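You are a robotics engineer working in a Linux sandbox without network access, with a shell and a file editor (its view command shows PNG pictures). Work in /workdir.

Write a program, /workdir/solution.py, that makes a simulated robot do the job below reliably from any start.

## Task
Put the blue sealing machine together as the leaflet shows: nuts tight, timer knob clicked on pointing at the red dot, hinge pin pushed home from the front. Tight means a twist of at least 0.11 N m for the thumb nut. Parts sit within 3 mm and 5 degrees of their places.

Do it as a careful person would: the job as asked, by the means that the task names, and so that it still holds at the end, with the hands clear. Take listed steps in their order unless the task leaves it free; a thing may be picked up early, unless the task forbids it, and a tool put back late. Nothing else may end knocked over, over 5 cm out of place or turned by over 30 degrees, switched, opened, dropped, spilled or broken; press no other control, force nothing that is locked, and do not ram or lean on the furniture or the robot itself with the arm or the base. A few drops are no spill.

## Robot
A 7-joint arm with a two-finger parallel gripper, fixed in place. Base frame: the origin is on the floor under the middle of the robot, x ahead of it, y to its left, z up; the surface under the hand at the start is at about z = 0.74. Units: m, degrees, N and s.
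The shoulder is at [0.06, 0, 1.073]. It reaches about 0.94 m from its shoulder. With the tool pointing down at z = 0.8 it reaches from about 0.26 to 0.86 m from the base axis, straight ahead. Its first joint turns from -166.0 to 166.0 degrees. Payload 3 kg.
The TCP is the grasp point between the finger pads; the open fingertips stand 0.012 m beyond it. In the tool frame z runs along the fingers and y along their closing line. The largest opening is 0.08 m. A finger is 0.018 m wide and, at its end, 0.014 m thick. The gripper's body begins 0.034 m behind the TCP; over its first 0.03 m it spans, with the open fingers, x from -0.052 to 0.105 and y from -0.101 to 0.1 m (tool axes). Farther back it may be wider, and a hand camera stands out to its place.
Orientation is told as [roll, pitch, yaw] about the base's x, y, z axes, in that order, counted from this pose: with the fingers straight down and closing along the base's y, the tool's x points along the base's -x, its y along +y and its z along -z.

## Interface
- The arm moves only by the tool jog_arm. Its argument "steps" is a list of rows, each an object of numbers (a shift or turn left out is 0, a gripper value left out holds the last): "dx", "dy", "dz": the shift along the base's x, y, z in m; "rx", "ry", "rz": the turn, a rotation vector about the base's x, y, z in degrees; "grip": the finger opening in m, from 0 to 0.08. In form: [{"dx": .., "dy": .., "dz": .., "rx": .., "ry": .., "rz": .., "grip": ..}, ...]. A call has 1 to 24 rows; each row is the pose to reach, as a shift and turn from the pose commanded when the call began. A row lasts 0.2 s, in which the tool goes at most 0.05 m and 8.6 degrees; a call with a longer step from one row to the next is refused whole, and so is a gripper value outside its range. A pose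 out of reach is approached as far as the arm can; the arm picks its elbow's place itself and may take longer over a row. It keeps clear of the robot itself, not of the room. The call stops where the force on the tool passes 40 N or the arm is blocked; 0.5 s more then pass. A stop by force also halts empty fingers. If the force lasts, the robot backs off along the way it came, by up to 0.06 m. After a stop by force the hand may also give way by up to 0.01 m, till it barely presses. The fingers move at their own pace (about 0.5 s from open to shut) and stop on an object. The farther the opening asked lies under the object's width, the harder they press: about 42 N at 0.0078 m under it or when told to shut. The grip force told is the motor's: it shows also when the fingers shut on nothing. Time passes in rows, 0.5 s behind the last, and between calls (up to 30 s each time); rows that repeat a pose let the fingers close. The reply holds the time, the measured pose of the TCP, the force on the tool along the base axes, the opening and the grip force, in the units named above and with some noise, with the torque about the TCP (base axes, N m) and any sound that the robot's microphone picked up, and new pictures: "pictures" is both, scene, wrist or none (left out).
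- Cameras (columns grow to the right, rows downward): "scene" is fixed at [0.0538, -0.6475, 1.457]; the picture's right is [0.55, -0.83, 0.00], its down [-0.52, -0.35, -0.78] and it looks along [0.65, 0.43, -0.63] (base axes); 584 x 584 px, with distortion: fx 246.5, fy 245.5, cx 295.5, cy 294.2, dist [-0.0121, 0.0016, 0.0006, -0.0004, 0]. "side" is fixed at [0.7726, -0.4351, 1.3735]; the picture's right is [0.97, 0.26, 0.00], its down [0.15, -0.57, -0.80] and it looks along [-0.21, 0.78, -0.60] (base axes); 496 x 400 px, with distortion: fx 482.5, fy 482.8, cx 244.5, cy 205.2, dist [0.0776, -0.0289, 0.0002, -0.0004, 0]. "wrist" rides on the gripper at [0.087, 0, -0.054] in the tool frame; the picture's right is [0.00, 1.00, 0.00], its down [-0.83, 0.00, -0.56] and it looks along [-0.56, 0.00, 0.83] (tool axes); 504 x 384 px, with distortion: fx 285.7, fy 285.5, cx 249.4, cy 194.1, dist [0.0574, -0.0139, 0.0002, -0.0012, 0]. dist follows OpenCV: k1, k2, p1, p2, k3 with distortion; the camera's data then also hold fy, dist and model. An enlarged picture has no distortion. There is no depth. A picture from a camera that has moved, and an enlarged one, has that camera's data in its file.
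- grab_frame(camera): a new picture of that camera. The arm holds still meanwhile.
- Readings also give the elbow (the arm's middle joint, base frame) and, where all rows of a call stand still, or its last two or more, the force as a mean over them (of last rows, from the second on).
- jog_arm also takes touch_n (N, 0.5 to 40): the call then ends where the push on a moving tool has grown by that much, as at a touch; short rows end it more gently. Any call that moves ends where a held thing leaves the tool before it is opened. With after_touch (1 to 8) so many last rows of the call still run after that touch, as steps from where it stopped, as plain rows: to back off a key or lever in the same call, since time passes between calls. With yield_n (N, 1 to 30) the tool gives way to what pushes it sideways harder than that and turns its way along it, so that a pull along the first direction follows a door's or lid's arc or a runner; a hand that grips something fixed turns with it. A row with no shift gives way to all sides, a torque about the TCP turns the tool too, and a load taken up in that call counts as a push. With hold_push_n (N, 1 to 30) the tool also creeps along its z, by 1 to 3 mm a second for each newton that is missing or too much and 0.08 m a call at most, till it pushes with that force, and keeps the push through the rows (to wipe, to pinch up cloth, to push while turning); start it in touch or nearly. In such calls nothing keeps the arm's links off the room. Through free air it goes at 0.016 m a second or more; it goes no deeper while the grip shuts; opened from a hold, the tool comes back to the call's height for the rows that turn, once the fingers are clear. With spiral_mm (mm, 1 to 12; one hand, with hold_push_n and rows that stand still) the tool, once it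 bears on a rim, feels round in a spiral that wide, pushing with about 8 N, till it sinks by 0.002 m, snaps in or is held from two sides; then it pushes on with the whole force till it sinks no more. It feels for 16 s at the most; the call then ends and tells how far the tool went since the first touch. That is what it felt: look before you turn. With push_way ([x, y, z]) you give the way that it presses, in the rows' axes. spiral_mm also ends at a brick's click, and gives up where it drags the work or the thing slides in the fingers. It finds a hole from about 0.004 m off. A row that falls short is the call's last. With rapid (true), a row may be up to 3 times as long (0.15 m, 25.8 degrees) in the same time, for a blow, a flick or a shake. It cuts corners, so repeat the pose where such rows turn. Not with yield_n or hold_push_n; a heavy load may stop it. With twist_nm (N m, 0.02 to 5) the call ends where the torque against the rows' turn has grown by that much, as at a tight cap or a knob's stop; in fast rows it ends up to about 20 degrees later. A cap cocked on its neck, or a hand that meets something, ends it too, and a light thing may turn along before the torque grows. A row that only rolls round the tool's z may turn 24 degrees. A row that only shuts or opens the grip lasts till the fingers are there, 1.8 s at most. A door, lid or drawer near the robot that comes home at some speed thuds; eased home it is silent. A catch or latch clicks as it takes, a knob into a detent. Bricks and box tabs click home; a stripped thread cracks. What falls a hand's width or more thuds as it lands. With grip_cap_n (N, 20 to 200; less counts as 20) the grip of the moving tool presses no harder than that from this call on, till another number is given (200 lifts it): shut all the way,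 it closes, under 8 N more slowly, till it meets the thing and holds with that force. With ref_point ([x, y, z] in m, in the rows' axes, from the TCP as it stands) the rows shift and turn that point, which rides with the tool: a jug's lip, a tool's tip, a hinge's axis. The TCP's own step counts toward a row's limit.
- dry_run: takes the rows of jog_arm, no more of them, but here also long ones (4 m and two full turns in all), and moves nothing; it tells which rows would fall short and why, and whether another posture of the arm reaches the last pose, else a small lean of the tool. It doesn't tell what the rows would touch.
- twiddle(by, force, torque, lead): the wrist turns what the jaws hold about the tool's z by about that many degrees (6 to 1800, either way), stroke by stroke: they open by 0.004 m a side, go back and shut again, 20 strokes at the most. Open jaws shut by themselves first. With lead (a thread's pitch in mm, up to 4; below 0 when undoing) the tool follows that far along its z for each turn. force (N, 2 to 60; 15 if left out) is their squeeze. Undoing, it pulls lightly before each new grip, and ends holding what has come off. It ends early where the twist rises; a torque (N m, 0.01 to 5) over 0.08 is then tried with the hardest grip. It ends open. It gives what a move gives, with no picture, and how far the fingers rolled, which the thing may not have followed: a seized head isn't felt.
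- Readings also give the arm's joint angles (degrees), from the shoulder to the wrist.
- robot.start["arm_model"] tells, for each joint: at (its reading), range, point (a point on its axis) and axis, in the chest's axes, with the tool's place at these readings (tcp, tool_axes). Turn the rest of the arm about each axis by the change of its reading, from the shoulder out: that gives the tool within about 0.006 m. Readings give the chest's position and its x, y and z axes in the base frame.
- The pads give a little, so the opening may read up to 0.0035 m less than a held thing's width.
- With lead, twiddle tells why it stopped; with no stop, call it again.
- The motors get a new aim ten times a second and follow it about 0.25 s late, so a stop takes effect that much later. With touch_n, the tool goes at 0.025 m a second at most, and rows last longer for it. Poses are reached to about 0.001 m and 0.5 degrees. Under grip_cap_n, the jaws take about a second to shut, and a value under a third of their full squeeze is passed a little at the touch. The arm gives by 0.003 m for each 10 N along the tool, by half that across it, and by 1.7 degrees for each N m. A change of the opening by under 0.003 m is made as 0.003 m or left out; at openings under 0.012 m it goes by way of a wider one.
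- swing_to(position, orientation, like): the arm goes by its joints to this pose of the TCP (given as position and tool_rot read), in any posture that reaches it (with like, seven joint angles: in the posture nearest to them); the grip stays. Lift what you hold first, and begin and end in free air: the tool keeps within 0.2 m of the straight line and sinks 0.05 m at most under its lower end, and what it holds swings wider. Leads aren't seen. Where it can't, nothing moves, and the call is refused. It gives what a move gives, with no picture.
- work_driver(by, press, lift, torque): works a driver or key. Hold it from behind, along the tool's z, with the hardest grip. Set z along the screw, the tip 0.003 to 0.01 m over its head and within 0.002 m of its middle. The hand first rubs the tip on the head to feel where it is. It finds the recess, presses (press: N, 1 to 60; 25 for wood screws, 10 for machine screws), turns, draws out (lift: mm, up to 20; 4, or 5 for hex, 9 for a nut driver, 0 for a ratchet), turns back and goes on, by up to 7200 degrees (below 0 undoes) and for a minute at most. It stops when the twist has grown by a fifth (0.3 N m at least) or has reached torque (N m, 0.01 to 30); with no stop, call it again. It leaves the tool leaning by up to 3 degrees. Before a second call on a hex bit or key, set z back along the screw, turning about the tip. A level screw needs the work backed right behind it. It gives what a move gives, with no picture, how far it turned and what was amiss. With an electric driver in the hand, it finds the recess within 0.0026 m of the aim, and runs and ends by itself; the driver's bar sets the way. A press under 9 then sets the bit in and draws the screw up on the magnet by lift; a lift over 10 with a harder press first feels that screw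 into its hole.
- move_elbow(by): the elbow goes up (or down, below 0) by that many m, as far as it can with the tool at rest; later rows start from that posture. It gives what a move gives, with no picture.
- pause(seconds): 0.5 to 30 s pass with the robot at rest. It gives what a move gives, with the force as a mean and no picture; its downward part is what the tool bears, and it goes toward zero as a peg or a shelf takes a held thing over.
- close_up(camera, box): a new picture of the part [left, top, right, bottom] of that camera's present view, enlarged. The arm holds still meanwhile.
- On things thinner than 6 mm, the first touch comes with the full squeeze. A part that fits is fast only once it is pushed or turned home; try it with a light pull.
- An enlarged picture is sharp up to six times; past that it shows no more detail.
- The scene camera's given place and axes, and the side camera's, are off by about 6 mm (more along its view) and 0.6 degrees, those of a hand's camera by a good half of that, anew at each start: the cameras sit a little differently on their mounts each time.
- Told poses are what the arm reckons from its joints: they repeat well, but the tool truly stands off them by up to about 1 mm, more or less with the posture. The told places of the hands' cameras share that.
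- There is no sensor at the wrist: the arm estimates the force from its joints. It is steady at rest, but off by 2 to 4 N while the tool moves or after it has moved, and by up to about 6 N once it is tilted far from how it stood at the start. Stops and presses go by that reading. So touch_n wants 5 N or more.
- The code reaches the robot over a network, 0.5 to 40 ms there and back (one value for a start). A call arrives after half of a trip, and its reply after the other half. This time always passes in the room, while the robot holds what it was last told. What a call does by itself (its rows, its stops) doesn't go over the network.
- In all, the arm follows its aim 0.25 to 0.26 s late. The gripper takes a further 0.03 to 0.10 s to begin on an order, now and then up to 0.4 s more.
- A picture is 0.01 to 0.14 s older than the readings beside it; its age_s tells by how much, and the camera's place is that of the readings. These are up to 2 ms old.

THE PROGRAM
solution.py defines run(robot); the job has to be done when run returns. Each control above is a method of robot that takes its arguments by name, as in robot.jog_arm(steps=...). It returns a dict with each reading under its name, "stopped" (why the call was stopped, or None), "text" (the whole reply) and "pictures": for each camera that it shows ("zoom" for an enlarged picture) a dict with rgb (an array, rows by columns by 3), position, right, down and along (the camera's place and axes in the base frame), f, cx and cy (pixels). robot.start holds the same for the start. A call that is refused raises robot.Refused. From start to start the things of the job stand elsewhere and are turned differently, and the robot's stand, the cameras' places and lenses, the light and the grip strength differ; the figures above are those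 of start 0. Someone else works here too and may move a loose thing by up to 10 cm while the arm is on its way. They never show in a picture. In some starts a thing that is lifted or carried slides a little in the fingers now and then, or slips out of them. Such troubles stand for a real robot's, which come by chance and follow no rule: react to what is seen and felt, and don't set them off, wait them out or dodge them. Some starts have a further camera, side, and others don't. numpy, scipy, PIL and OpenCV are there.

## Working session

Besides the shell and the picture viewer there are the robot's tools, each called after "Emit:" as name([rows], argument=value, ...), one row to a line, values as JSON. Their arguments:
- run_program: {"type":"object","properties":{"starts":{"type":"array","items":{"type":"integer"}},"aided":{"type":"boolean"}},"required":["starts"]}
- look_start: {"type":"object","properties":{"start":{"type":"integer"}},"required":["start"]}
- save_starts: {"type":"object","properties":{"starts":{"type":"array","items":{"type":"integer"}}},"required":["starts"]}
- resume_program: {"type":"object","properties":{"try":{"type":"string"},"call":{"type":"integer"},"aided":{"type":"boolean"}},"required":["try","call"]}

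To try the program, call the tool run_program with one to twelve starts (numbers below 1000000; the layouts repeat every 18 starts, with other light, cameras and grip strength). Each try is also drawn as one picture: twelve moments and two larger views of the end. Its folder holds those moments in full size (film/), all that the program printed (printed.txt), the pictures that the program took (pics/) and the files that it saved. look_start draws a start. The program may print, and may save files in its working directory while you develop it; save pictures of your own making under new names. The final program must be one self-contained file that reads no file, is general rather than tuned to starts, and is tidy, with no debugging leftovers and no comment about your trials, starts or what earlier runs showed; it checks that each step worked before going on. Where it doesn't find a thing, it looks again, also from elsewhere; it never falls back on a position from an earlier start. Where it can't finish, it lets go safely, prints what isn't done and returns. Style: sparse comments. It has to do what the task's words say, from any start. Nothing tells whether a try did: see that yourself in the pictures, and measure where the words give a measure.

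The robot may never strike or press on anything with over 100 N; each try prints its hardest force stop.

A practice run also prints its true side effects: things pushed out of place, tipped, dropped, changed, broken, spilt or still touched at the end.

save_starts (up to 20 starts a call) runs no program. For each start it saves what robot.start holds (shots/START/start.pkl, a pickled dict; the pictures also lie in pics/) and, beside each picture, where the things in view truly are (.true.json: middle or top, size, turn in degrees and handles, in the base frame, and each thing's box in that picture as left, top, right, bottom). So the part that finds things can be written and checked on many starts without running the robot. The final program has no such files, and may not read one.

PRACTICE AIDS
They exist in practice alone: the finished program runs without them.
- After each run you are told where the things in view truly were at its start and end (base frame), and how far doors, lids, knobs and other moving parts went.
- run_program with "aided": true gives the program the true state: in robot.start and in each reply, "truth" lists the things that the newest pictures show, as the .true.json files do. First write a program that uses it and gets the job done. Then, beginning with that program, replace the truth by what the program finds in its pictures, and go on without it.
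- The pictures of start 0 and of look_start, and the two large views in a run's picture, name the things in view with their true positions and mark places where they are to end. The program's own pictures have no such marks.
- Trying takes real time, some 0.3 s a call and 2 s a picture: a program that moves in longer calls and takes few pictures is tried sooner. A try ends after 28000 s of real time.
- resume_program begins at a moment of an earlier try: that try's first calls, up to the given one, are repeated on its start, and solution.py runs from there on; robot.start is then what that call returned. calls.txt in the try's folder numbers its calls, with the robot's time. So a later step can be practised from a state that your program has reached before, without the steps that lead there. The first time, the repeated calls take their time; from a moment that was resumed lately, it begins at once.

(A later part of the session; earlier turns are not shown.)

```bash
cd /workdir && cat src/a_geom.py src/b_parts.py
```

```text
"""Assembles the blue sealing machine. Lengths are in mm and angles in degrees throughout."""
import re
from collections import namedtuple
from contextlib import suppress
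from copy import copy
from functools import cached_property, lru_cache
from itertools import chain, islice, product

import cv2
import numpy as np
from scipy.optimize import least_squares
from scipy.spatial.distance import cdist
from scipy.spatial.transform import Rotation

TIP = 10.6  # how far the fingertips stand beyond the grasp point
TABLE = 740.0


# ---------------------------------------------------------------- poses

def pose(x=0.0, y=0.0, z=0.0, yaw=0.0, pitch=0.0, roll=0.0):
    T = np.eye(4)
    T[:3, :3] = Rotation.from_euler("xyz", [roll, pitch, yaw], degrees=True).as_matrix()
    T[:3, 3] = x, y, z
    return T


def nudge(six):
    T = np.eye(4)
    T[:3, :3] = cv2.Rodrigues(np.radians(np.asarray(six[3:], float)))[0]
    T[:3, 3] = six[:3]
    return T


def displaced(T, six):
    """T shifted along, and turned in place about, the outer frame's axes."""
    moved = nudge(six) @ T
    moved[:3, 3] = T[:3, 3] + six[:3]
    return moved


def inv(T):
    return np.linalg.inv(T)


def apply(T, points):
    return np.asarray(points, float) @ T[:3, :3].T + T[:3, 3]


def unit(v):
    v = np.asarray(v, float)
    return v / (np.linalg.norm(v, axis=-1, keepdims=True) + 1e-12)


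def wrap(angle):
    return (angle + 180.0) % 360.0 - 180.0


def heading(v):
    return float(np.degrees(np.arctan2(v[1], v[0])))


def yaw_of(T):
    return heading([T[0, 0] + T[1, 1], T[1, 0] - T[0, 1]] if T[2, 2] > -0.7 else T[:, 0])


def tilt_of(T):
    return float(np.degrees(np.arccos(np.clip(T[2, 2], -1, 1))))


def turn_between(A, B):
    return Rotation.from_matrix(B[:3, :3] @ A[:3, :3].T).as_rotvec(degrees=True)


def gap(A, B):
    return float(np.linalg.norm(A[:3, 3] - B[:3, 3])), float(np.linalg.norm(turn_between(A, B)))


def rotation_of(T):
    return pose(*-T[:3, 3]) @ T


def untwisted(T, like):
    """T, turned about its own z to come nearest to another pose."""
    return T @ pose(yaw=yaw_of(inv(T) @ like))


def roll_of(T):
    return heading([T[2, 2], T[2, 1]])


def raised(T, height):
    return pose(z=height) @ T


# ---------------------------------------------------------------- shapes

class Shape:
    """Edge samples to look for, and convex solids that hide them."""

    def __init__(self, step=2.5):
        self.step = step
        self.points, self.tangents, self.radii = np.zeros((0, 3)), np.zeros((0, 3)), np.zeros(0)
        self.solids = []

    def _add(self, points, tangents, radii):
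        self.points = np.vstack([self.points, points])
        self.tangents = np.vstack([self.tangents, unit(np.broadcast_to(tangents, points.shape))])
        self.radii = np.r_[self.radii, np.broadcast_to(radii, len(points))]

    def line(self, a, b, radius=0.0, step=None):
        """A sharp edge or, with a radius, both outlines of a rod or rounded edge."""
        a, b = np.array(a, float), np.array(b, float)
        n = max(2, int(np.linalg.norm(b - a) / (step or self.step) + 0.437))
        points = a + np.outer((np.arange(n) + 0.5) / n, b - a)
        for r in (radius, -radius) if radius else (0.0,):
            self._add(points, b - a, r)
        return self

    def outline(self, x0, x1, y0, y1, z, radius=0.0):
        r = radius
        corners = [(x0 + r, y0 + r), (x1 - r, y0 + r), (x1 - r, y1 - r), (x0 + r, y1 - r)]
        for a, b in zip(corners, corners[1:] + corners[:1]):
            length = np.abs(np.subtract(a, b)).max()
            self.line((*a, z - r), (*b, z - r), r, np.clip(length / 12, 1.0, self.step))
        return self

    def circle(self, centre, radius, axis=2, n=20, rounding=0.0):
        u, v = np.eye(3)[(axis + 1) % 3], np.eye(3)[(axis + 2) % 3]
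        t = np.arange(n)[:, None] * 2 * np.pi / n
        self._add(centre + radius * (np.cos(t) * u + np.sin(t) * v), np.cos(t) * v - np.sin(t) * u, rounding)
        return self

    def block(self, x0, x1, y0, y1, z0, z1, radius=0.0):
        low = np.array([x0, min(y0, y1), z0]) + radius
        high = np.array([x1, max(y0, y1), z1]) - radius
        normals = np.vstack([np.eye(3), -np.eye(3)])
        if radius:
            t = np.arange(16) * np.pi / 8
            fan = np.c_[np.cos(t), np.sin(t), 0 * t]
            normals = np.vstack([np.roll(fan, k, axis=1) for k in range(3)])
        self.solids.append((normals, np.maximum(normals * low, normals * high).sum(1) + radius))
        return self

    def box(self, x0, x1, y0, y1, z0, z1, posts=False):
        self.block(x0, x1, y0, y1, z0, z1).outline(x0, x1, y0, y1, z1)
        for x in (x0, x1) if posts else ():
            self.line((x, y0, z0), (x, y0, z1)).line((x, y1, z0), (x, y1, z1))
        return self

    def rod(self, start, length, radius, axis=2, step=1.2):
        w, u, v = (np.eye(3)[(axis + k) % 3] for k in range(3))
        t = np.arange(16)[:, None] * np.pi / 8
        normals = np.vstack([np.cos(t) * u + np.sin(t) * v, w, -w])
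        self.solids.append((normals, normals @ start + np.r_[np.full(16, radius * 0.98), length, 0]))
        return self.line(start, start + w * length, radius, step)

    def button(self, x0, x1, radius, rounding):
        """The outline of a cylinder along x with rounded rims."""
        x0, x1, core = x0 + rounding, x1 - rounding, radius - rounding
        for x, side in product((x0, x1), (-1, 1)):
            self.circle((x, 0, 0), core, 0, 72, side * rounding)
        a, b = np.radians(np.mgrid[0:181:15, 0:360:15]).reshape(2, -1)
        normals = np.c_[np.cos(a), np.sin(a) * np.cos(b), np.sin(a) * np.sin(b)]
        self.solids.append((normals, core * np.sin(a) + np.maximum(x0 * np.cos(a), x1 * np.cos(a)) + rounding))
        return self.line((x0, 0, 0), (x1, 0, 0), radius, 0.8)

    def hides(self, T, eye, points, margin):
        back = inv(T)
        eye, points = apply(back, eye), apply(back, points)
        hidden = np.zeros(len(points), bool)
        for normals, offsets in self.solids:
            room = offsets + margin - normals @ eye
            rate = (points - eye) @ normals.T
            t = room / np.where(np.abs(rate) < 1e-9, 1e-9, rate)
            enter = np.where(rate <= -1e-9, t, 0).max(1).clip(0, None)
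            leave = np.where(rate > -1e-9, t, 1).min(1).clip(None, 1)
            hidden |= enter < leave
        return hidden


def finger_edges(opening):
    shape = Shape(0.7)
    for side in (-1, 1):
        inner, pad, back = (side * (opening / 2 + y) for y in (1, 9.5, 14.2))
        shape.line((-9.4, inner, -8.26), (-9.4, pad + side, -8.26)).line((-9.4, pad, -8), (-9.4, pad, 5))
        shape.line((-9.4, back, -8), (-9.4, back + 0.2 * side, 5))
    return shape


def skin(x0, x1, y0, y1, z0, z1, step, margin):
    """Points on a box, each with the room that it needs."""
    axes = [np.linspace(a, b, int(abs(b - a) / step) + 2) for a, b in ((x0, x1), (y0, y1))]
    return np.array([(x, y, z, margin) for x in axes[0] for y in axes[1] for z in (z0, z1)])


@lru_cache
def hand_skin(opening):
    boxes = [skin(-22, 22, -102, 102, 34, 65, 12, 4), skin(-31, 31, -104, 104, 65, 100, 30, 4),
             skin(22, 52, -25, 25, 40, 100, 14, 4), skin(-116, -75, -14, 14, 46, 88, 14, 4),
             skin(-55, 55, -90, 55, 105, 260, 40, 4)]
    for side in (-1, 1):
        inner = side * opening / 2
        boxes += [skin(-9.6, 9.6, inner, inner + 14.3 * side, -TIP, 9, 3.5, 0.2),
                  skin(-11, 11, inner + 8 * side, inner + 26 * side, 11, 37, 7, 1)]
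    return np.vstack(boxes)


def finger_shape(opening):
    shape = Shape()
    for side in (-1, 1):
        inner = side * opening / 2
        shape.block(-9.5, 9.5, inner, inner + side * 14, -12, 9)
        shape.block(-11, 11, inner + side * 8, inner + side * 21, 6, 20)
        shape.block(-12, 12, inner + side * 10, inner + side * 30, 18, 50)
    return shape


# ---------------------------------------------------------------- the parts

def along(x0, x1, ys, z, n):
    return np.array([(x, y, z) for x in np.linspace(x0, x1, n) for y in ys])


def ring(radius, z, n=8):
    t = np.arange(n) * 2 * np.pi / n
    return np.c_[radius * np.cos(t), radius * np.sin(t), np.full(n, float(z))]


class Kind:
    """What a sort of thing looks like.

    seed is a colour, a point that shows it and a radius beyond which that colour mostly ends;
    probes are colours ("-" for any other) with points that show them; fold is the turn that
    changes nothing; grain is the search step in place and turn; lies are its resting poses, and
    rolls turn them into others that look much the same from above.
    """

    def __init__(self, name, shape, seed, probes, fold, grain, lies, rolls=()):
        self.name, self.shape, self.seed, self.probes = name, shape, seed, probes
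        self.fold, self.grain, self.lies, self.rolls = fold, grain, lies, rolls
        self.forms = [self]
        self.middle = (shape.points.min(0) + shape.points.max(0)) / 2
        self.size = np.ptp(shape.points, axis=0).max()

    def rolled(self, T, angle):
        return T @ pose(*self.middle, roll=angle) @ pose(*-self.middle)


class Thing:
    def __init__(self, kind, T, merit=1.0):
        self.kind, self.pose, self.merit = kind, T, merit
        self.fitted = self.studied = False

    @property
    def middle(self):
        return apply(self.pose, self.kind.middle)

    @property
    def body(self):
        return self.kind.shape, self.pose


BED, RAILS = 58.2, 12.0
STUDS = [(55, 25.5), (-55, -25.5), (-55, 25.5), (55, -25.5)]


def make_base():
    """Origin on the middle of the bed, x toward the knob, the front at -y."""
    s = Shape(4).block(-170.2, 129.8, -42.5, 42.5, -BED, -0.2, 4).outline(-170.2, 129.8, -42.5, 42.5, -0.2, 4)
    for k in (-1, 1):
        s.line((104 * k, -19.5, 0), (104 * k, 19.5, 0), step=2).line((-80, 37.7 * k, 0.35), (80, 37.7 * k, 0.35))
        s.rod((95 * k, 0, 1), 7, 2).circle((95 * k, 0, 13.9), 0.77, n=6)
        for j in (-1, 1):
            s.line((81 * k, 19.5 * j, 0), (104 * k, 19.5 * j, 0))
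            s.line((80.25 * k, 20.4 * j, 0.35), (80.25 * k, 37.7 * j, 0.35), step=2)
        s.box(-161.8, -128.3, 14.7 * k, 20.55 * k, 0, 38.9, posts=True)
        s.circle((-145, 14.7 * k, 28), 3.7, 1, 12).circle((-145, 20.55 * k, 28), 3.7, 1, 12)
    for x, y in STUDS:
        s.rod((x, y, 2), 11, 2.52)
    s.box(-131.7, -128, -14.7, 14.7, 0, 17.25).box(-162.2, -154.8, -14.7, 14.7, 0, 17.25)
    s.circle((96.5, -29, 0), 2.2, n=14).rod((111, -29, 0), 6, 2.95).circle((111, -29, 10.3), 1.76, n=10)
    probes = [("blue", along(-120, 118, (-25, 0, 25), 0, 2)), ("blue", along(-163, -95, (-30, 0, 30), 0, 4)),
              ("-blue", along(-74, 74, (-31, 0, 31), 0, 4)), ("dark", along(-72, 72, (-32, 32), 0, 2)),
              ("-blue", along(-150, 110, (-58, 58), 0, 5))]
    return Kind("base", s, ("dark", (0, -29, 0), None), probes, 360, (5, 3), [pose(z=BED)])


def strip(length, width, height, holes, bore):
    s = Shape(4).box(-length, length, -width, width, 0, height).outline(-length, length, -width, width, 0)
    return s.circle((holes, 0, height), bore).circle((-holes, 0, height), bore)


def make_bar():
    probes = [("pale", along(-86, 86, (0,), 5, 4)), ("pale", along(-100, 100, (-4.5, 4.5), 4, 9)),
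              ("-pale", along(-90, 90, (-14, 14), 3, 6)), ("-pale", along(-111, 111, (0,), 3, 2))]
    return Kind("insulating bar", strip(103, 7, 5, 95, 2.6), ("pale", (0, 0, 5), 20), probes, 180, (3, 2),
                [pose()], (90,))


def make_wire():
    s = Shape(4).box(-103, -87.3, -5.9, 5.9, 0, 1.8).box(87.3, 103, -5.9, 5.9, 0, 1.8)
    s.box(-87.3, 87.3, -2.45, 2.45, 0, 1.2).circle((95, 0, 1.8), 2.7).circle((-95, 0, 1.8), 2.7)
    probes = [("grey", along(-89, 89, (0,), 1, 4)), ("grey", along(-80, 80, (0,), 1, 12)),
              ("grey", along(-95, 95, (-4.2, 4.2), 1.5, 2)), ("-grey", along(-75, 75, (-6,), 1, 8)),
              ("-grey", along(-75, 75, (6,), 1, 8)), ("-grey", along(-109, 109, (0,), 1, 2))]
    return Kind("heating wire", s, ("grey", (0, 0, 1), 10), probes, 180, (2, 1), [pose()])


def make_cover():
    s = Shape(4).box(-80, 80, -9.15, 9.15, 0, 8.8)
    s.box(-80, 80, 9.15, 19.5, 0, 1.1).box(-80, 80, -19.5, -9.15, 0, 1.1)
    probes = [("tan", along(-72, 72, (0,), 8, 4)), ("tan", along(-75, 75, (-15, 0, 15), 2, 9)),
              ("-tan", along(-70, 70, (-26, 26), 1, 6)), ("-tan", along(-89, 89, (-12, 0, 12), 4, 2))]
    return Kind("wire cover", s, ("tan", (0, 0, 8), None), probes, 180, (4, 3), [pose()], (-20, 20))


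def make_upturned_cover():
    s = Shape(4).box(-80, 80, -8, 8, 0, 1.1).block(-80, 80, 8, 9.15, 0, 8).block(-80, 80, -9.15, -8, 0, 8)
    s.box(-80, 80, 8, 19.5, 7.7, 8.8).box(-80, 80, -19.5, -8, 7.7, 8.8)
    probes = [("tan", along(-72, 72, (-14, 14), 8, 3)), ("tan", along(-75, 75, (-14, 14), 8, 9)),
              ("-tan", along(-70, 70, (-30, 30), 8, 6)), ("-tan", along(-91, 91, (-12, 0, 12), 6, 2))]
    return Kind("wire cover", s, ("tan", (0, 14, 8), None), probes, 180, (4, 3), [pose()], (-20, 20))


def make_plate():
    probes = [("dark", along(-72, 72, (0,), 3, 4)), ("dark", along(-76, 76, (-8.5, 8.5), 3, 8)),
              ("-dark", along(-70, 70, (-18, 18), 2, 6)), ("-dark", along(-87, 87, (-6, 6), 2, 2))]
    return Kind("clamp plate", strip(80, 12, 3, 55, 3.2), ("dark", (0, 0, 3), 30), probes, 180, (3, 3),
                [pose()], (-28, 28))


def make_nut():
    s = Shape().rod((0, 0, 4), 11, 8.95).rod((0, 0, 0), 4, 6)
    s.circle((0, 0, 15), 8.95, n=36).circle((0, 0, 4), 8.95, n=36).circle((0, 0, 0), 6, n=24)
    s.circle((0, 0, 15), 2.8).circle((0, 0, 0), 2.8)
    probes = [("brass", ring(6.3, 14)), ("brass", ring(6, 6)), ("-brass", ring(16, 8))]
    return Kind("thumb nut", s, ("brass", (5.5, 0, 13), 22), probes, 0, (1.5, 15),
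                [pose(), pose(z=15, roll=180), pose(z=8.7, pitch=90)], (180,))


def make_knob():
    """The pointer runs along -x."""
    s = Shape(1).rod((0, 0, 0), 15, 9.49).circle((0, 0, 17), 7.9, n=24)
    s.circle((0, 0, 15), 9.49, n=36).circle((0, 0, 0), 9.49, n=36).circle((0, 0, 0), 3.3)
    probes = [("black", ring(6.5, 12)), ("black", ring(6, 5)), ("-black", ring(17, 9))]
    return Kind("timer knob", s, ("black", (0, 0, 4), 22), probes, 0, (1.5, 15),
                [pose(), pose(z=17, roll=180), pose(z=9.45, pitch=90)], (180,))


def make_lever():
    """Origin on the hinge axis, x toward the black grip."""
    s = Shape(4).box(-17, 17, -14, 14, -10.5, 10, posts=True).outline(-17, 17, -14, 14, -10.5)
    s.circle((0, -14, 0), 3.5, 1, 12).circle((0, 14, 0), 3.5, 1, 12).block(-10, 10, -10, 10, -20, -10)
    for x0, x1, y, z, r in (17, 235, 13.9, 10, 2.4), (235, 290, 14.4, 10.9, 3.4):
        s.block(x0, x1, -y, y, -z, z, r).outline(x0, x1, -y, y, z, r).outline(x0, x1, -y, y, 2 * r - z, r)
    probes = [("blue", along(0, 220, (0,), 8, 4)), ("dark", along(243, 283, (-6, 6), 8, 3)),
              ("blue", along(-11, 228, (-9, 9), 8, 8)), ("-blue", along(0, 220, (-26, 26), 4, 6))]
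    return Kind("pressing arm", s, ("blue", (136, 0, 8), 40), probes, 360, (4, 2),
                [pose(z=20)], (-90, -33, 33, 90, 180))


def make_pin():
    """Origin under the head, x toward the tip."""
    s = Shape().button(-14, 0, 8, 1).rod((0, 0, 0), 37, 3, 0, 0.7).circle((46, 0, 0), 0.9, 0, 8)
    probes = [("red", along(-12, -3, (-5, 0, 5), 3, 3)), ("-red", along(-22, 8, (-14, 14), 0, 3))]
    return Kind("hinge pin", s, ("red", (-7.5, 0, 3), 20), probes, 360, (2, 12), [pose(z=8, pitch=7.5)])


def make_holder(with_pin):
    """The pin's block, in the frame of the pin."""
    s = Shape(2).box(1.3, 31.3, -16, 16, -24, 14.4, posts=True).box(-13.9, 46.3, -25, 25, -27, -24.2)
    s.outline(-13.9, 46.3, -25, 25, -27)
    if with_pin:
        s.button(-14, 0, 8, 1).rod((31, 0, 0), 6, 3, 0)
    probes = [("red", along(-12, -6, (-3, 0, 3), 7.3, 2)), ("-red", along(6, 26, (-11, 0, 11), 15, 3)),
              ("-grey", along(6, 26, (-11, 0, 11), 15, 3)), ("grey", along(-10, 42, (-21, 21), -24, 4))]
    return Kind("pin block", s, ("red", (-9, 0, 5), 20), probes, 360, (2, 8), [pose(z=27)])


def make_leaflet():
    """Origin on the middle of the lower edge, y pointing behind it."""
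    top = np.array([0, 151, 265])
    s = Shape(8).line((-211, 0, 1), (211, 0, 1)).line(top - (211, 0, 0), top + (211, 0, 0))
    s.line((-211, 0, 1), top - (211, 0, 0)).line((211, 0, 1), top + (211, 0, 0))
    normals = np.vstack([np.eye(3), -np.eye(3), unit([0, -265, 151])])
    s.solids.append((normals, np.array([211, 190, 265, 211, 0, 0, 0.0])))

    def across(x, heights, n):
        return np.vstack([along(-x, x, (z * top[1] / top[2],), z, n) for z in heights])

    probes = [("pale", across(203, (15, 45, 70), 2)), ("-grey", across(226, (10, 40, 65), 2)),
              ("-pale", along(-200, 200, (-14,), 0, 2)),
              ("pale", across(200, (251,), 9)), ("pale", across(200, (105,), 9))]
    return Kind("leaflet", s, ("pale", (0, 143, 251), None), probes, 360, (8, 3), [pose()])


BASE, BAR, WIRE, COVER, PLATE = make_base(), make_bar(), make_wire(), make_cover(), make_plate()
NUT, KNOB, LEVER, PIN = make_nut(), make_knob(), make_lever(), make_pin()
HOLDER, EMPTY_HOLDER, LEAFLET = make_holder(True), make_holder(False), make_leaflet()
UPTURNED = make_upturned_cover()
COVER.forms = UPTURNED.forms = [COVER, UPTURNED]

# The loose parts, with their height above the table and their number.
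STOCK = [(LEVER, 0, 1), (HOLDER, 0, 1), (PLATE, RAILS, 2), (BAR, RAILS, 1),
         (COVER, RAILS, 1), (WIRE, RAILS, 1), (NUT, 0, 4), (KNOB, 0, 1)]

# width between the pads; height of the fingertips on the part; how far above its seat it may be let go;
# holds as (cost, x on the part, yaw), of which those from MAKESHIFT up only serve to fetch a part nearer.
Grip = namedtuple("Grip", "width depth drop holds")
MAKESHIFT = 20
AROUND = [(0, 0, yaw) for yaw in range(0, 360, 15)]
ANYWHERE = [(MAKESHIFT + abs(x) / 10, x, yaw) for x in (-69, -60, -22, 0, 22, 60, 69) for yaw in (0, 180)]
END_IN_VIEW = [(0, -22, 0), (0, 22, 180)] + ANYWHERE
CENTRED = [(0, -6, 0), (0, 6, 180), (3, -22, 0), (3, 22, 180)] + ANYWHERE
GRIPS = {
    BAR: Grip(14, -2.5, 6, END_IN_VIEW),
    WIRE: Grip(4.9, -3, 5.5, END_IN_VIEW),
    COVER: Grip(18.3, 2.2, 2, CENTRED),
    UPTURNED: Grip(39, 1, 0, [(MAKESHIFT, -69, 0), (MAKESHIFT, 69, 180)]),
    PLATE: Grip(24, -1.2, 11, CENTRED),
    NUT: Grip(17.6, 4, 5, AROUND),
    KNOB: Grip(18.9, 6, 1, [(0, 0, yaw) for yaw in np.arange(11.25, 360, 22.5)]),
    LEVER: Grip(27.8, -5, 1, [(0, 163, 180), (3, 97, 0)]
                + [(MAKESHIFT + abs(x - 137) / 8, x, yaw) for x in (100, 137, 175) for yaw in (0, 180)]),
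    PIN: Grip(16, -6, 0, [(2, -11, 0), (0, -11, 180), (5, -13, 0), (3, -13, 180)]),
}
GRIPS[HOLDER] = GRIPS[PIN]
PIN_TRAVEL = 51
```

```bash
cd /workdir && python dev/final.py && cat src/d_find.py src/f_bench.py
```

```text
2029 lines; longest 120


# ---------------------------------------------------------------- finding things

def hues(rgb):
    level = np.log(cv2.GaussianBlur(np.asarray(rgb, np.float32), (0, 0), 0.6) + 4)
    return np.dstack([level[..., 0] - level[..., 1], level[..., 1] - level[..., 2], level[..., 1]])


def wood_of(views):
    """The table's colour, against which all others are judged."""
    pixels = np.vstack([hues(view.rgb).reshape(-1, 3)[::7] for view in views])
    wood = pixels[(pixels[:, 0] > 0.08) & (pixels[:, 1] > 0.18)]
    wood = wood if len(wood) else pixels
    return np.r_[np.median(wood[:, :2], axis=0), np.percentile(wood[:, 2], 75)]


def ramp(value, low, high):
    return np.clip((value - low) / (high - low), 0, 1)


def colour_maps(rgb, wood, blot):
    """Black is whatever is much darker than all round it and less than `blot` pixels wide."""
    warm, yellow, light = np.moveaxis(hues(rgb) - np.float32(wood), 2, 0)
    around = cv2.morphologyEx(light, cv2.MORPH_CLOSE, np.ones((blot, blot)))
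    grey = ramp(warm + yellow, -0.18, -0.34) * ramp(warm + yellow, -1.05, -0.85) * ramp(warm, 0.2, 0.05)
    blue = ramp(warm + yellow, -0.85, -1.05) * ramp(yellow, -0.45, -0.55)
    dull = ramp(np.maximum(warm, yellow), 0.2, 0.08) * (1 - blue)
    return {
        "blue": blue,
        "grey": grey,
        "pale": grey * ramp(light, -1.1, -0.7),
        "dark": grey * ramp(light, -0.2, -0.55),
        "black": ramp(around - light, 0.3, 0.65) * ramp(light, -0.45, -0.75) * dull,
        "tan": ramp(cv2.blur(warm + yellow, (3, 3)), 0.06, 0.17) * ramp(yellow, 0.6, 0.4),
        "brass": ramp(yellow, 0.2, 0.4) * ramp(warm, -0.3, -0.2) * ramp(yellow - warm, 0.15, 0.3),
        "red": ramp(warm - yellow, 0.3, 0.5) * ramp(warm, 0.2, 0.4),
    }


def pick_pixels(image, pixels, *layer):
    height, width = image.shape[-2:]
    rows, columns = (pixels[..., 1] + 0.5).clip(0, height - 1), (pixels[..., 0] + 0.5).clip(0, width - 1)
    return image[(*layer, rows.astype(int), columns.astype(int))]


def tint(view, colour, points):
    """How well the picture shows a colour at these points: 0.5 where it can't tell."""
    pixels = view.project(points)
    value = pick_pixels(view.colours[colour.lstrip("-")], pixels)
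    known = view.inside(pixels, 1) & pick_pixels(view.clear, pixels)
    return np.where(known, 1 - value if colour[0] == "-" else value, 0.5)


def colour_merit(view, kind, T, others=()):
    merit, eye = 1.0, view.pose[:3, 3]
    for colour, local in kind.probes:
        points = apply(T, local)
        seen = view.shows(points, others, -1)
        if kind is HOLDER:
            seen &= ~kind.shape.hides(T, eye, points, -1)
        elif colour[0] == "-":
            seen &= ~kind.shape.hides(T, eye, points + 60 * unit(points - eye), 1)
        merit *= tint(view, colour, points[seen]).mean() if seen.any() else 0.8 if colour[0] == "-" else 0.25
    return merit


def spot(view, kind, lie, around, radius, others, count):
    """Poses near a point, resting as `lie`, whose colours agree best with the picture."""
    colour, anchor, extent = kind.seed
    anchor = apply(lie, anchor)
    grid = np.mgrid[-radius:radius:kind.grain[0], -radius:radius:kind.grain[0]].reshape(2, -1).T
    grid = grid[np.hypot(*grid.T) <= radius] + around[:2]
    seeds = np.c_[grid, np.full(len(grid), anchor[2])]
    seeds = seeds[tint(view, colour, seeds) > 0.5]
    if extent:
        seeds = seeds[tint(view, colour, seeds[:, None] + ring(extent, 0, 12)).mean(1) < 0.62]
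    seeds = seeds[view.shows(seeds, others, -2)]
    yaws = np.arange(0, 360 if 5 < tilt_of(lie) < 175 else kind.fold or 1, kind.grain[1])
    turns = Rotation.from_euler("z", yaws[:, None], degrees=True).as_matrix()
    at, turn = (index.ravel() for index in np.indices((len(seeds), len(yaws))))
    merit = np.ones(len(at))
    for colour, local in kind.probes:
        offsets = (apply(lie, local) - anchor) @ turns.transpose(0, 2, 1)
        merit *= np.concatenate([tint(view, colour, seeds[a, None] + offsets[t]).mean(1)
                                 for a, t in zip(*(np.array_split(i, len(at) // 20000 + 1) for i in (at, turn)))])
        keep = np.argsort(-merit, kind="stable")[:max(3000, len(merit) // 6)]
        keep = keep[merit[keep] > 0.08]
        at, turn, merit = at[keep], turn[keep], merit[keep]
    found = []
    while len(at) and len(found) < count * (3 if len(yaws) > 1 and not kind.fold else 1):
        found.append(pose(*seeds[at[0]], yaws[turn[0]]) @ pose(*-anchor) @ lie)
        apart = np.abs(wrap((yaws[turn] - yaws[turn[0]]) * 360 / (kind.fold or 360)))
        keep = (np.linalg.norm(seeds[at] - seeds[at[0]], axis=1) > 10 + kind.size / 20) | (apart > 30)
        at, turn = at[keep], turn[keep]
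    return found


def scan(views, shape, place, sigma, others=()):
    """The parameters of place(), within a few sigma, that lay most of a shape's edges on the pictures'."""
    best, sights = np.zeros((1, len(sigma))), []
    for view in views:
        local, pixels, normals, scale = view.edges_of(shape, place(best[0]), others)
        if len(local) >= 8:
            J = np.stack([view.project(apply(place(0.1 * e), local)) - pixels for e in np.eye(len(sigma))]) / 0.1
            facing = np.round(np.arctan2(normals[:, 1], normals[:, 0]) * 8 / np.pi).astype(int) % 8
            sights.append((view, pixels, J, facing, 0.2 * max(sigma[:2]) * np.median(scale)))
    random = np.random.default_rng(0)
    for spread in (1.0, 0.5, 0.25, 0.1) if sights else ():
        tries = best[:, None] + random.normal(size=(len(best), 3000 // len(best), len(sigma))) * sigma * spread
        tries, merit = np.vstack([best, *tries]), 0
        for view, pixels, J, facing, blur in sights:
            maps = np.stack([cv2.GaussianBlur(layer, (0, 0), max(0.6, spread * blur)) for layer in view.edges])
            merit += pick_pixels(maps, pixels + np.tensordot(tries, J, 1), facing).sum(1)
        best = tries[np.argsort(-merit * (1 - 0.006 * ((tries / sigma) ** 2).sum(1)))[:24]]
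    return best[0]


def locate(views, kind, T, sigma, others=(), pivot=None):
    """Fits a pose near T; sigma bounds its shifts and turns about the pivot.

    Returns the pose and the share of the edges in view that were found.
    """
    pivot = pose(*apply(T, kind.middle), yaw_of(T)) if pivot is None else pivot
    held, sigma = inv(pivot) @ T, np.asarray(sigma, float)

    def place(x):
        return pivot @ nudge(x) @ held

    apart = views[:1] + [view for view in views[1:2] if gap(view.told, views[0].told)[0] > 10]
    start = scan(views if kind.size < 80 else apart, kind.shape, place, sigma, others)
    x, share, count = adjust(lambda x: [(view, kind.shape, place(x), others) for view in views],
                             sigma, (1.5, 0.8, 0.5), start)
    shown = [sum(len(view.edges_of(kind.shape, P, others)[0]) for view in views) for P in (T, place(x))]
    share *= min(1.0, 1.3 * shown[1] / max(shown[0], 1))
    T = place(x)
    T, likeness = pointed(views, T) if kind is KNOB else (T, bored(views, T, pose(z=15)) if kind is NUT else 1.0)
    return T, share * likeness * min(1.0, count / 25)


def sharpest(views, face, radius):
    """The view that best shows a round face, if any does."""
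    views = [view for view in views if view.shows(apply(face, ring(radius, 0)), margin=-1).all()
             and unit(apply(inv(face), view.pose[:3, 3]))[2] > 0.25]
    return max(views, key=lambda view: view.focal[0] / gap(view.pose, face)[0], default=None)


def bored(views, T, *tops):
    """How well a dark bore shows where it should."""
    for face in [T @ top for top in tops] + [T @ pose(roll=180)]:
        view = sharpest(views, face, 4)
        if view:
            inner, outer = (view.read(view.tone, view.project(apply(face, ring(r, 0, 16)))).mean(1) for r in (1.9, 4.3))
            return 0.55 + 0.45 * ramp(np.mean(outer > inner + 0.06), 0.6, 0.95)
    return 0.8


def pointed(views, T):
    """The knob's pose, turned to match the bright bar on its top, and how well that bar shows."""
    view = sharpest(views, T @ pose(z=17), 8)
    if not view:
        return T, 0.95 * bored(views, T)
    xs, ys = np.linspace(-6.4, -1.6, 13), np.linspace(-3, 3, 61)
    patch = np.array([[(x, y, 17.2) for y in ys] for x in xs])

    def light(yaw):
        return np.exp(view.read(view.tone, view.project(apply(T @ pose(yaw=yaw), patch)))).mean(2)

    yaw = max(range(0, 360, 5), key=lambda yaw: np.sort(light(yaw)[:, 20:41].mean(1))[:9].mean())
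    for _ in range(3):
        shown = light(yaw)
        dark, bright = np.percentile(shown, (25, 90))
        bar = ramp(shown, (2 * dark + bright) / 3, bright + 1) + 1e-6
        yaw += np.degrees(np.arctan(np.polyfit(xs, bar @ ys / bar.sum(1), 1)[0]))
    return T @ pose(yaw=yaw), 0.4 + 0.6 * ramp(shown.max(1).min() / dark, 1.15, 1.5)


def detect(view, kind, lies, around, radius, others=(), count=5):
    """Things of a kind that rest near a point in one of these ways, the likeliest first."""
    things = []
    for lie in lies:
        for T in spot(view, kind, lie, around, radius, others, count):
            turn = 0.8 * kind.grain[1] if kind.fold or tilt_of(lie) % 180 else 0.01
            doubt = view.camera.doubt
            sigma = [doubt + kind.size / 60, doubt + kind.size / 150, doubt, doubt / 12, doubt / 12, turn]
            T, share = locate([view], kind, T, sigma, others)
            in_view = view.shows(apply(T, kind.shape.points), others).mean()
            things.append(Thing(kind, T, share * np.sqrt(colour_merit(view, kind, T, others) * min(1, in_view + 0.3))))
    return distinct(things)


def squared(kind, T):
    """The most nearly upright of the poses that look the same."""
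    rolls = [-roll_of(T)] if kind is PIN else [0, 180] if kind in (BAR, PLATE) else [0]
    return min((kind.rolled(T, roll) for roll in rolls), key=tilt_of)


def distinct(things):
    kept = []
    for thing in sorted(things, key=lambda t: -t.merit):
        if all(np.linalg.norm(thing.middle - other.middle) > 14 + thing.kind.size / 12 for other in kept):
            kept.append(thing)
    return kept


# ---------------------------------------------------------------- the work place

class Bench:
    """Keeps track of where things are, and takes the hand safely among them."""

    CARRY = 135.0
    CLUTTER = 32.0

    def __init__(self, robot):
        self.arm = Arm(robot)
        self.table = TABLE
        self.things, self.base = [], None
        self.walls, self.caution = [], 0.0
        self.held, self.in_hand = None, None
        self.cells = np.dstack(np.meshgrid(*[np.arange(-1100, 1100, 5.0)] * 2))
        self.bare = np.zeros(self.cells.shape[:2], np.uint8)

    def all_of(self, kind):
        return [thing for thing in self.things if thing.kind is kind]

    def bodies(self, *but):
        held = [] if self.held in (None, *but) else [(self.held.kind.shape, self.arm.hand @ self.in_hand)]
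        return held + [thing.body for thing in self.things if thing not in (self.held, *but)]

    def note_bare_table(self, view):
        warm, yellow, light = np.moveaxis(hues(view.rgb) - np.float32(view.camera.wood), 2, 0)
        rough = cv2.morphologyEx(light, cv2.MORPH_GRADIENT, np.ones((3, 3))) > 0.3
        wood = (np.abs(cv2.blur(warm, (3, 3))) + np.abs(cv2.blur(yellow, (3, 3))) < 0.17) & ~rough & view.clear
        points = np.dstack([self.cells, np.full(self.bare.shape, self.table)])
        pixels = view.project(points)
        near = np.linalg.norm(points - view.pose[:3, 3], axis=2) < 700
        bare = pick_pixels(wood, pixels) & view.inside(pixels) & near
        self.bare |= cv2.erode(cv2.medianBlur(np.uint8(bare), 3), np.ones((5, 5)))

    def is_bare(self, points):
        return pick_pixels(self.bare, (points[..., :2] - self.cells[0, 0]) / 5) > 0

    def walls_in(self, views):
        """Straight borders of the table that face the robot, each as an outward normal and an offset."""
        points = np.c_[self.cells.reshape(-1, 2), np.full(self.bare.size, self.table)]
        votes = np.zeros(len(points))
        for view in views:
            seen = np.linalg.norm(points - view.pose[:3, 3], axis=1) < 900
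            seen[seen] = view.shows(points[seen], self.bodies(), 4)
            votes[seen] += tint(view, "grey", points[seen]) - 0.4
        points, grey = points[votes != 0, :2] - self.arm.shoulder[:2], votes[votes != 0] > 0
        walls = []
        while len(walls) < 3:
            lines = []
            for normal in ring(1, 0, 720)[:, :2]:
                distance = (points @ normal).clip(0, 1499).astype(int)
                beyond = [np.bincount(distance[side], minlength=1500)[::-1].cumsum()[::-1] for side in (grey, ~grey)]
                merit = (beyond[0][:-80] - beyond[0][80:] - 3 * beyond[1][:-80])[250:]
                lines.append((merit.max(), normal, 250 + merit.argmax()))
            merit, normal, distance = max(lines, key=lambda line: line[0])
            note('wall',merit,normal,distance+normal@self.arm.shoulder[:2])
            if merit < 450:
                break
            walls.append((normal, distance + normal @ self.arm.shoulder[:2]))
            points, grey = (a[points @ normal < distance - 5] for a in (points, grey))
        return walls

    def room(self, T, cloud, but=()):
        """The least clearance of a cloud of points, carried at T, from the walls, the table and all on it."""
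        points, bulky = apply(T, cloud[:, :3]), cloud[:, 3] > 3
        need = cloud[:, 3] + self.caution * bulky
        least = (points[:, 2] - self.table - self.CLUTTER * (bulky & ~self.is_bare(points)) - need).min()
        for normal, offset in self.walls:
            least = min(least, (offset - points[:, :2] @ normal - need).min())
        for thing in self.things:
            near = np.linalg.norm(points - thing.middle, axis=1) < 0.7 * thing.kind.size + 30
            if thing in (self.held, *but) or not near.any():
                continue
            local = apply(inv(thing.pose), points[near])
            for normals, offsets in thing.kind.shape.solids:
                upper = normals @ thing.pose[2, :3] > -0.3
                least = min(least, ((local @ normals[upper].T - offsets[upper]).max(1) - need[near]).min())
        return least

    def within_reach(self, T, slack=8):
        return self.arm.slack(T) > slack and -100 < self.arm.twist(T) < 190 and self.radius(T) > 260

    def radius(self, T):
        return float(np.linalg.norm(T[:2, 3] - self.arm.shoulder[:2]))

    def drawn_in(self, T, by):
        return pose(*(by * unit(self.arm.shoulder[:2] - T[:2, 3]))) @ T

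    def cloud(self):
        cloud = hand_skin(round(self.arm.opening))
        if self.held is None:
            return cloud
        points = apply(self.in_hand, self.held.kind.shape.points[::3])
        return np.vstack([cloud, np.c_[points, np.full(len(points), 3.0)]])

    def aloft(self, T):
        """The pose above T, drawn in if need be, in which the hand clears everything but the leaflet."""
        lowest = apply(T, self.cloud()[:, :3])[:, 2].min()
        T = raised(T, max(0.0, self.table + self.CARRY - 15 - lowest))
        while self.arm.slack(T) < 6:
            T = self.drawn_in(T, 2)
        return T

    def travel(self, T, grip=None):
        """Rises, goes over to T round the leaflet and comes down to it."""
        arm, cloud = self.arm, self.cloud()
        up, over = self.aloft(arm.goal), self.aloft(T)
        for inward in (0, 50, 100, 170, 250):
            way = [up] + [self.drawn_in(P, min(inward, self.radius(P) - 330)) for P in (up, over) if inward] + [over]
            poses = [P for A, B in zip(way, way[1:]) for P in arm.between(A, B, 100)]
            if min(self.room(P, cloud) for P in poses) > min(3, self.room(up, cloud), self.room(over, cloud)) - 2:
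                break
        way = [B for A, B in zip(way, way[1:] + [T]) if max(gap(A, B)) > 0.01]
        arm.move(up, *way or [T], speed=170, grip=grip, dwell=1)

    # ------------------------------------------------------------ looking

    def freed(self, T):
        while self.radius(T) > 300 and (self.arm.slack(T) < 15 or self.room(T, hand_skin(80)) < 5):
            T = self.drawn_in(T, 8)
        return T

    def lookout(self, bearing, pitch=10, radius=540):
        T = pose(*self.arm.shoulder[:2], self.table + 340, bearing) @ pose(radius, pitch=pitch)
        self.travel(self.freed(T), grip=None if self.held else 80)
        return self.arm.look()

    def viewpoint(self, point, height, yaw):
        """A free pose near the one that shows a point from this height, the camera facing along yaw."""
        T = pose(point[0], point[1], point[2] + height, yaw) @ pose(87 - 0.5 * (height + 54))
        T[2, 3] = max(T[2, 3], self.table + self.CARRY)
        return self.freed(T)

    def sighted(self, views, kind, level, least, radius=420):
        things, lies = [], [raised(kind.lies[0], self.table + level)]
        for view in views:
            eye = view.pose
            ahead = eye[:3, 3] + eye[:3, 2] * min((self.table - eye[2, 3]) / eye[2, 2], 560)
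            others = self.bodies(*self.all_of(kind))
            things += detect(view, kind, lies, ahead, radius, others, 7)
        return [thing for thing in distinct(things) if thing.merit > least]

    def refit(self, views, thing, sigma):
        others = self.bodies(thing)
        thing.pose, share = locate(views, thing.kind, thing.pose, sigma, others)
        thing.merit = share * np.sqrt(np.mean([colour_merit(view, thing.kind, thing.pose, others) for view in views]))

    def blue_bearing(self):
        view = View(self.arm.robot.start["pictures"]["scene"], Camera())
        points = np.c_[self.cells.reshape(-1, 2), np.full(self.bare.size, self.table + 40)]
        points = points[(np.abs(np.hypot(*points[:, :2].T) - 650) < 300) & (points[:, 0] > 0)]
        points = points[tint(view, "blue", points) > 0.8]
        return float(np.median([self.arm.bearing(p) for p in points])) if len(points) > 30 else 0.0

    def find_base(self):
        first = self.blue_bearing()
        for turn in (0, -15, 15, -35, 35, -55, 55):
            view = self.lookout(np.clip(first + turn, -100, 100))
            self.arm.camera.wood = wood_of([view])
            found = self.sighted([view], BASE, 0, 0.36)
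            if found:
                return found[0]
            self.walls += self.walls_in([view])
        raise Trouble("the base is nowhere to be seen")

    def find_leaflet(self, bearing):
        for turn in (0, 20, -20):
            view = self.lookout(bearing + turn, -28, 470)
            rough = self.sighted([view], LEAFLET, 0, 0, 330)[:4]
            refined = [copy(guess) for guess in rough]
            for guess, doubt in product(refined, (30, 10)):
                guess.pose = pose(*guess.pose[:2, 3], self.table, yaw_of(guess.pose))
                self.refit([view], guess, [doubt, doubt, 3, 0.3, 0.3, doubt / 4])
            self.things += [guess for guess in distinct(rough + refined)[:1] if guess.merit > 0.3]
            if self.all_of(LEAFLET):
                break
        return view

    def calibrate(self, distant):
        """Learns how the camera sits on the hand from the base, seen from several sides, and the fingers."""
        arm, base, camera, views = self.arm, self.base, self.arm.camera, []
        for twist, height in ((170, 150), (85, 110), (-80, 150), (0, 100)):
            self.travel(self.viewpoint(base.middle, height, arm.bearing(base.middle) + twist))
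            views.append(arm.look())
        fits = [(view, *locate([view], BASE, base.pose, [6, 6, 4, 0.6, 0.6, 0.8])) for view in views + distant]
        marks = [(view, *view.edges_of(BASE.shape, T)[:2]) for view, T, share in fits if share > 0.6]
        if len(marks) < 3:
            raise Trouble("the base can't be measured")
        views += [arm.zoom(views[-1], apply(arm.hand, [-9, side * (arm.opening / 2 + 7), 0]), 45) for side in (-1, 1)]
        of_fingers, edges = [copy(view) for view in views], finger_edges(arm.opening)
        for view in of_fingers:
            view.fingers = []
        first = pose(*base.pose[:2, 3], self.table + BED, yaw_of(base.pose))
        sigma = np.array([4, 4, 7, 0.5, 0.5, 0.5, 10, 10, 1.5, 0.08, 0.08, 2, 0.7, 0.7, 0.7])

        def sights(x, fingers=True):
            camera.mount, base.pose = x[:6], first @ nudge(x[6:12])
            return ([(view, *base.body, ()) for view, _, _ in marks]
                    + [(view, edges, view.hand @ pose(*x[12:]), ()) for view in of_fingers if fingers])

        def misses(x):
            sights(x, False)
            return np.concatenate([x / sigma] + [(view.project(apply(base.pose, local)) - pixels).ravel() / 4
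                                                 for view, local, pixels in marks])

        # Raising base and camera together changes little, so the fit is begun at several heights.
        rough, upward = least_squares(misses, 0 * sigma).x, np.r_[views[0].told[2, :3], np.eye(12)[5]]
        x = max((adjust(sights, sigma, (2.2, 2.0, 1.5, 1.0, 0.6, 0.5), rough + rise * upward)
                 for rise in (-3, -1.5, 0, 1.5, 3)), key=lambda fit: fit[1])[0]
        sights(x)
        camera.doubt, arm.pads, self.table = 1.5, arm.pads + x[12:], base.pose[2, 3] - BED
        note('calib',camera.mount,arm.pads,[round(f[2],2) for f in fits],base.pose)

    def survey(self):
        self.things = []
        self.base = self.find_base()
        self.things.append(self.base)
        bearing = self.arm.bearing(self.base.middle)
        ahead = self.find_leaflet(bearing)
        views = [self.lookout(bearing + turn) for turn in (-25, 0, 25)]
        self.arm.camera.wood = wood_of(views)
        self.calibrate(views)
        for leaflet in self.all_of(LEAFLET):
            self.refit([ahead], leaflet, [8, 8, 2, 0.1, 0.1, 1.5])
        self.walls = self.walls_in(views + [ahead])
        for view in views:
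            self.note_bare_table(view)
        for kind, level, number in STOCK:
            self.things += self.sighted(views, kind, level, 0.35)[:number]
```

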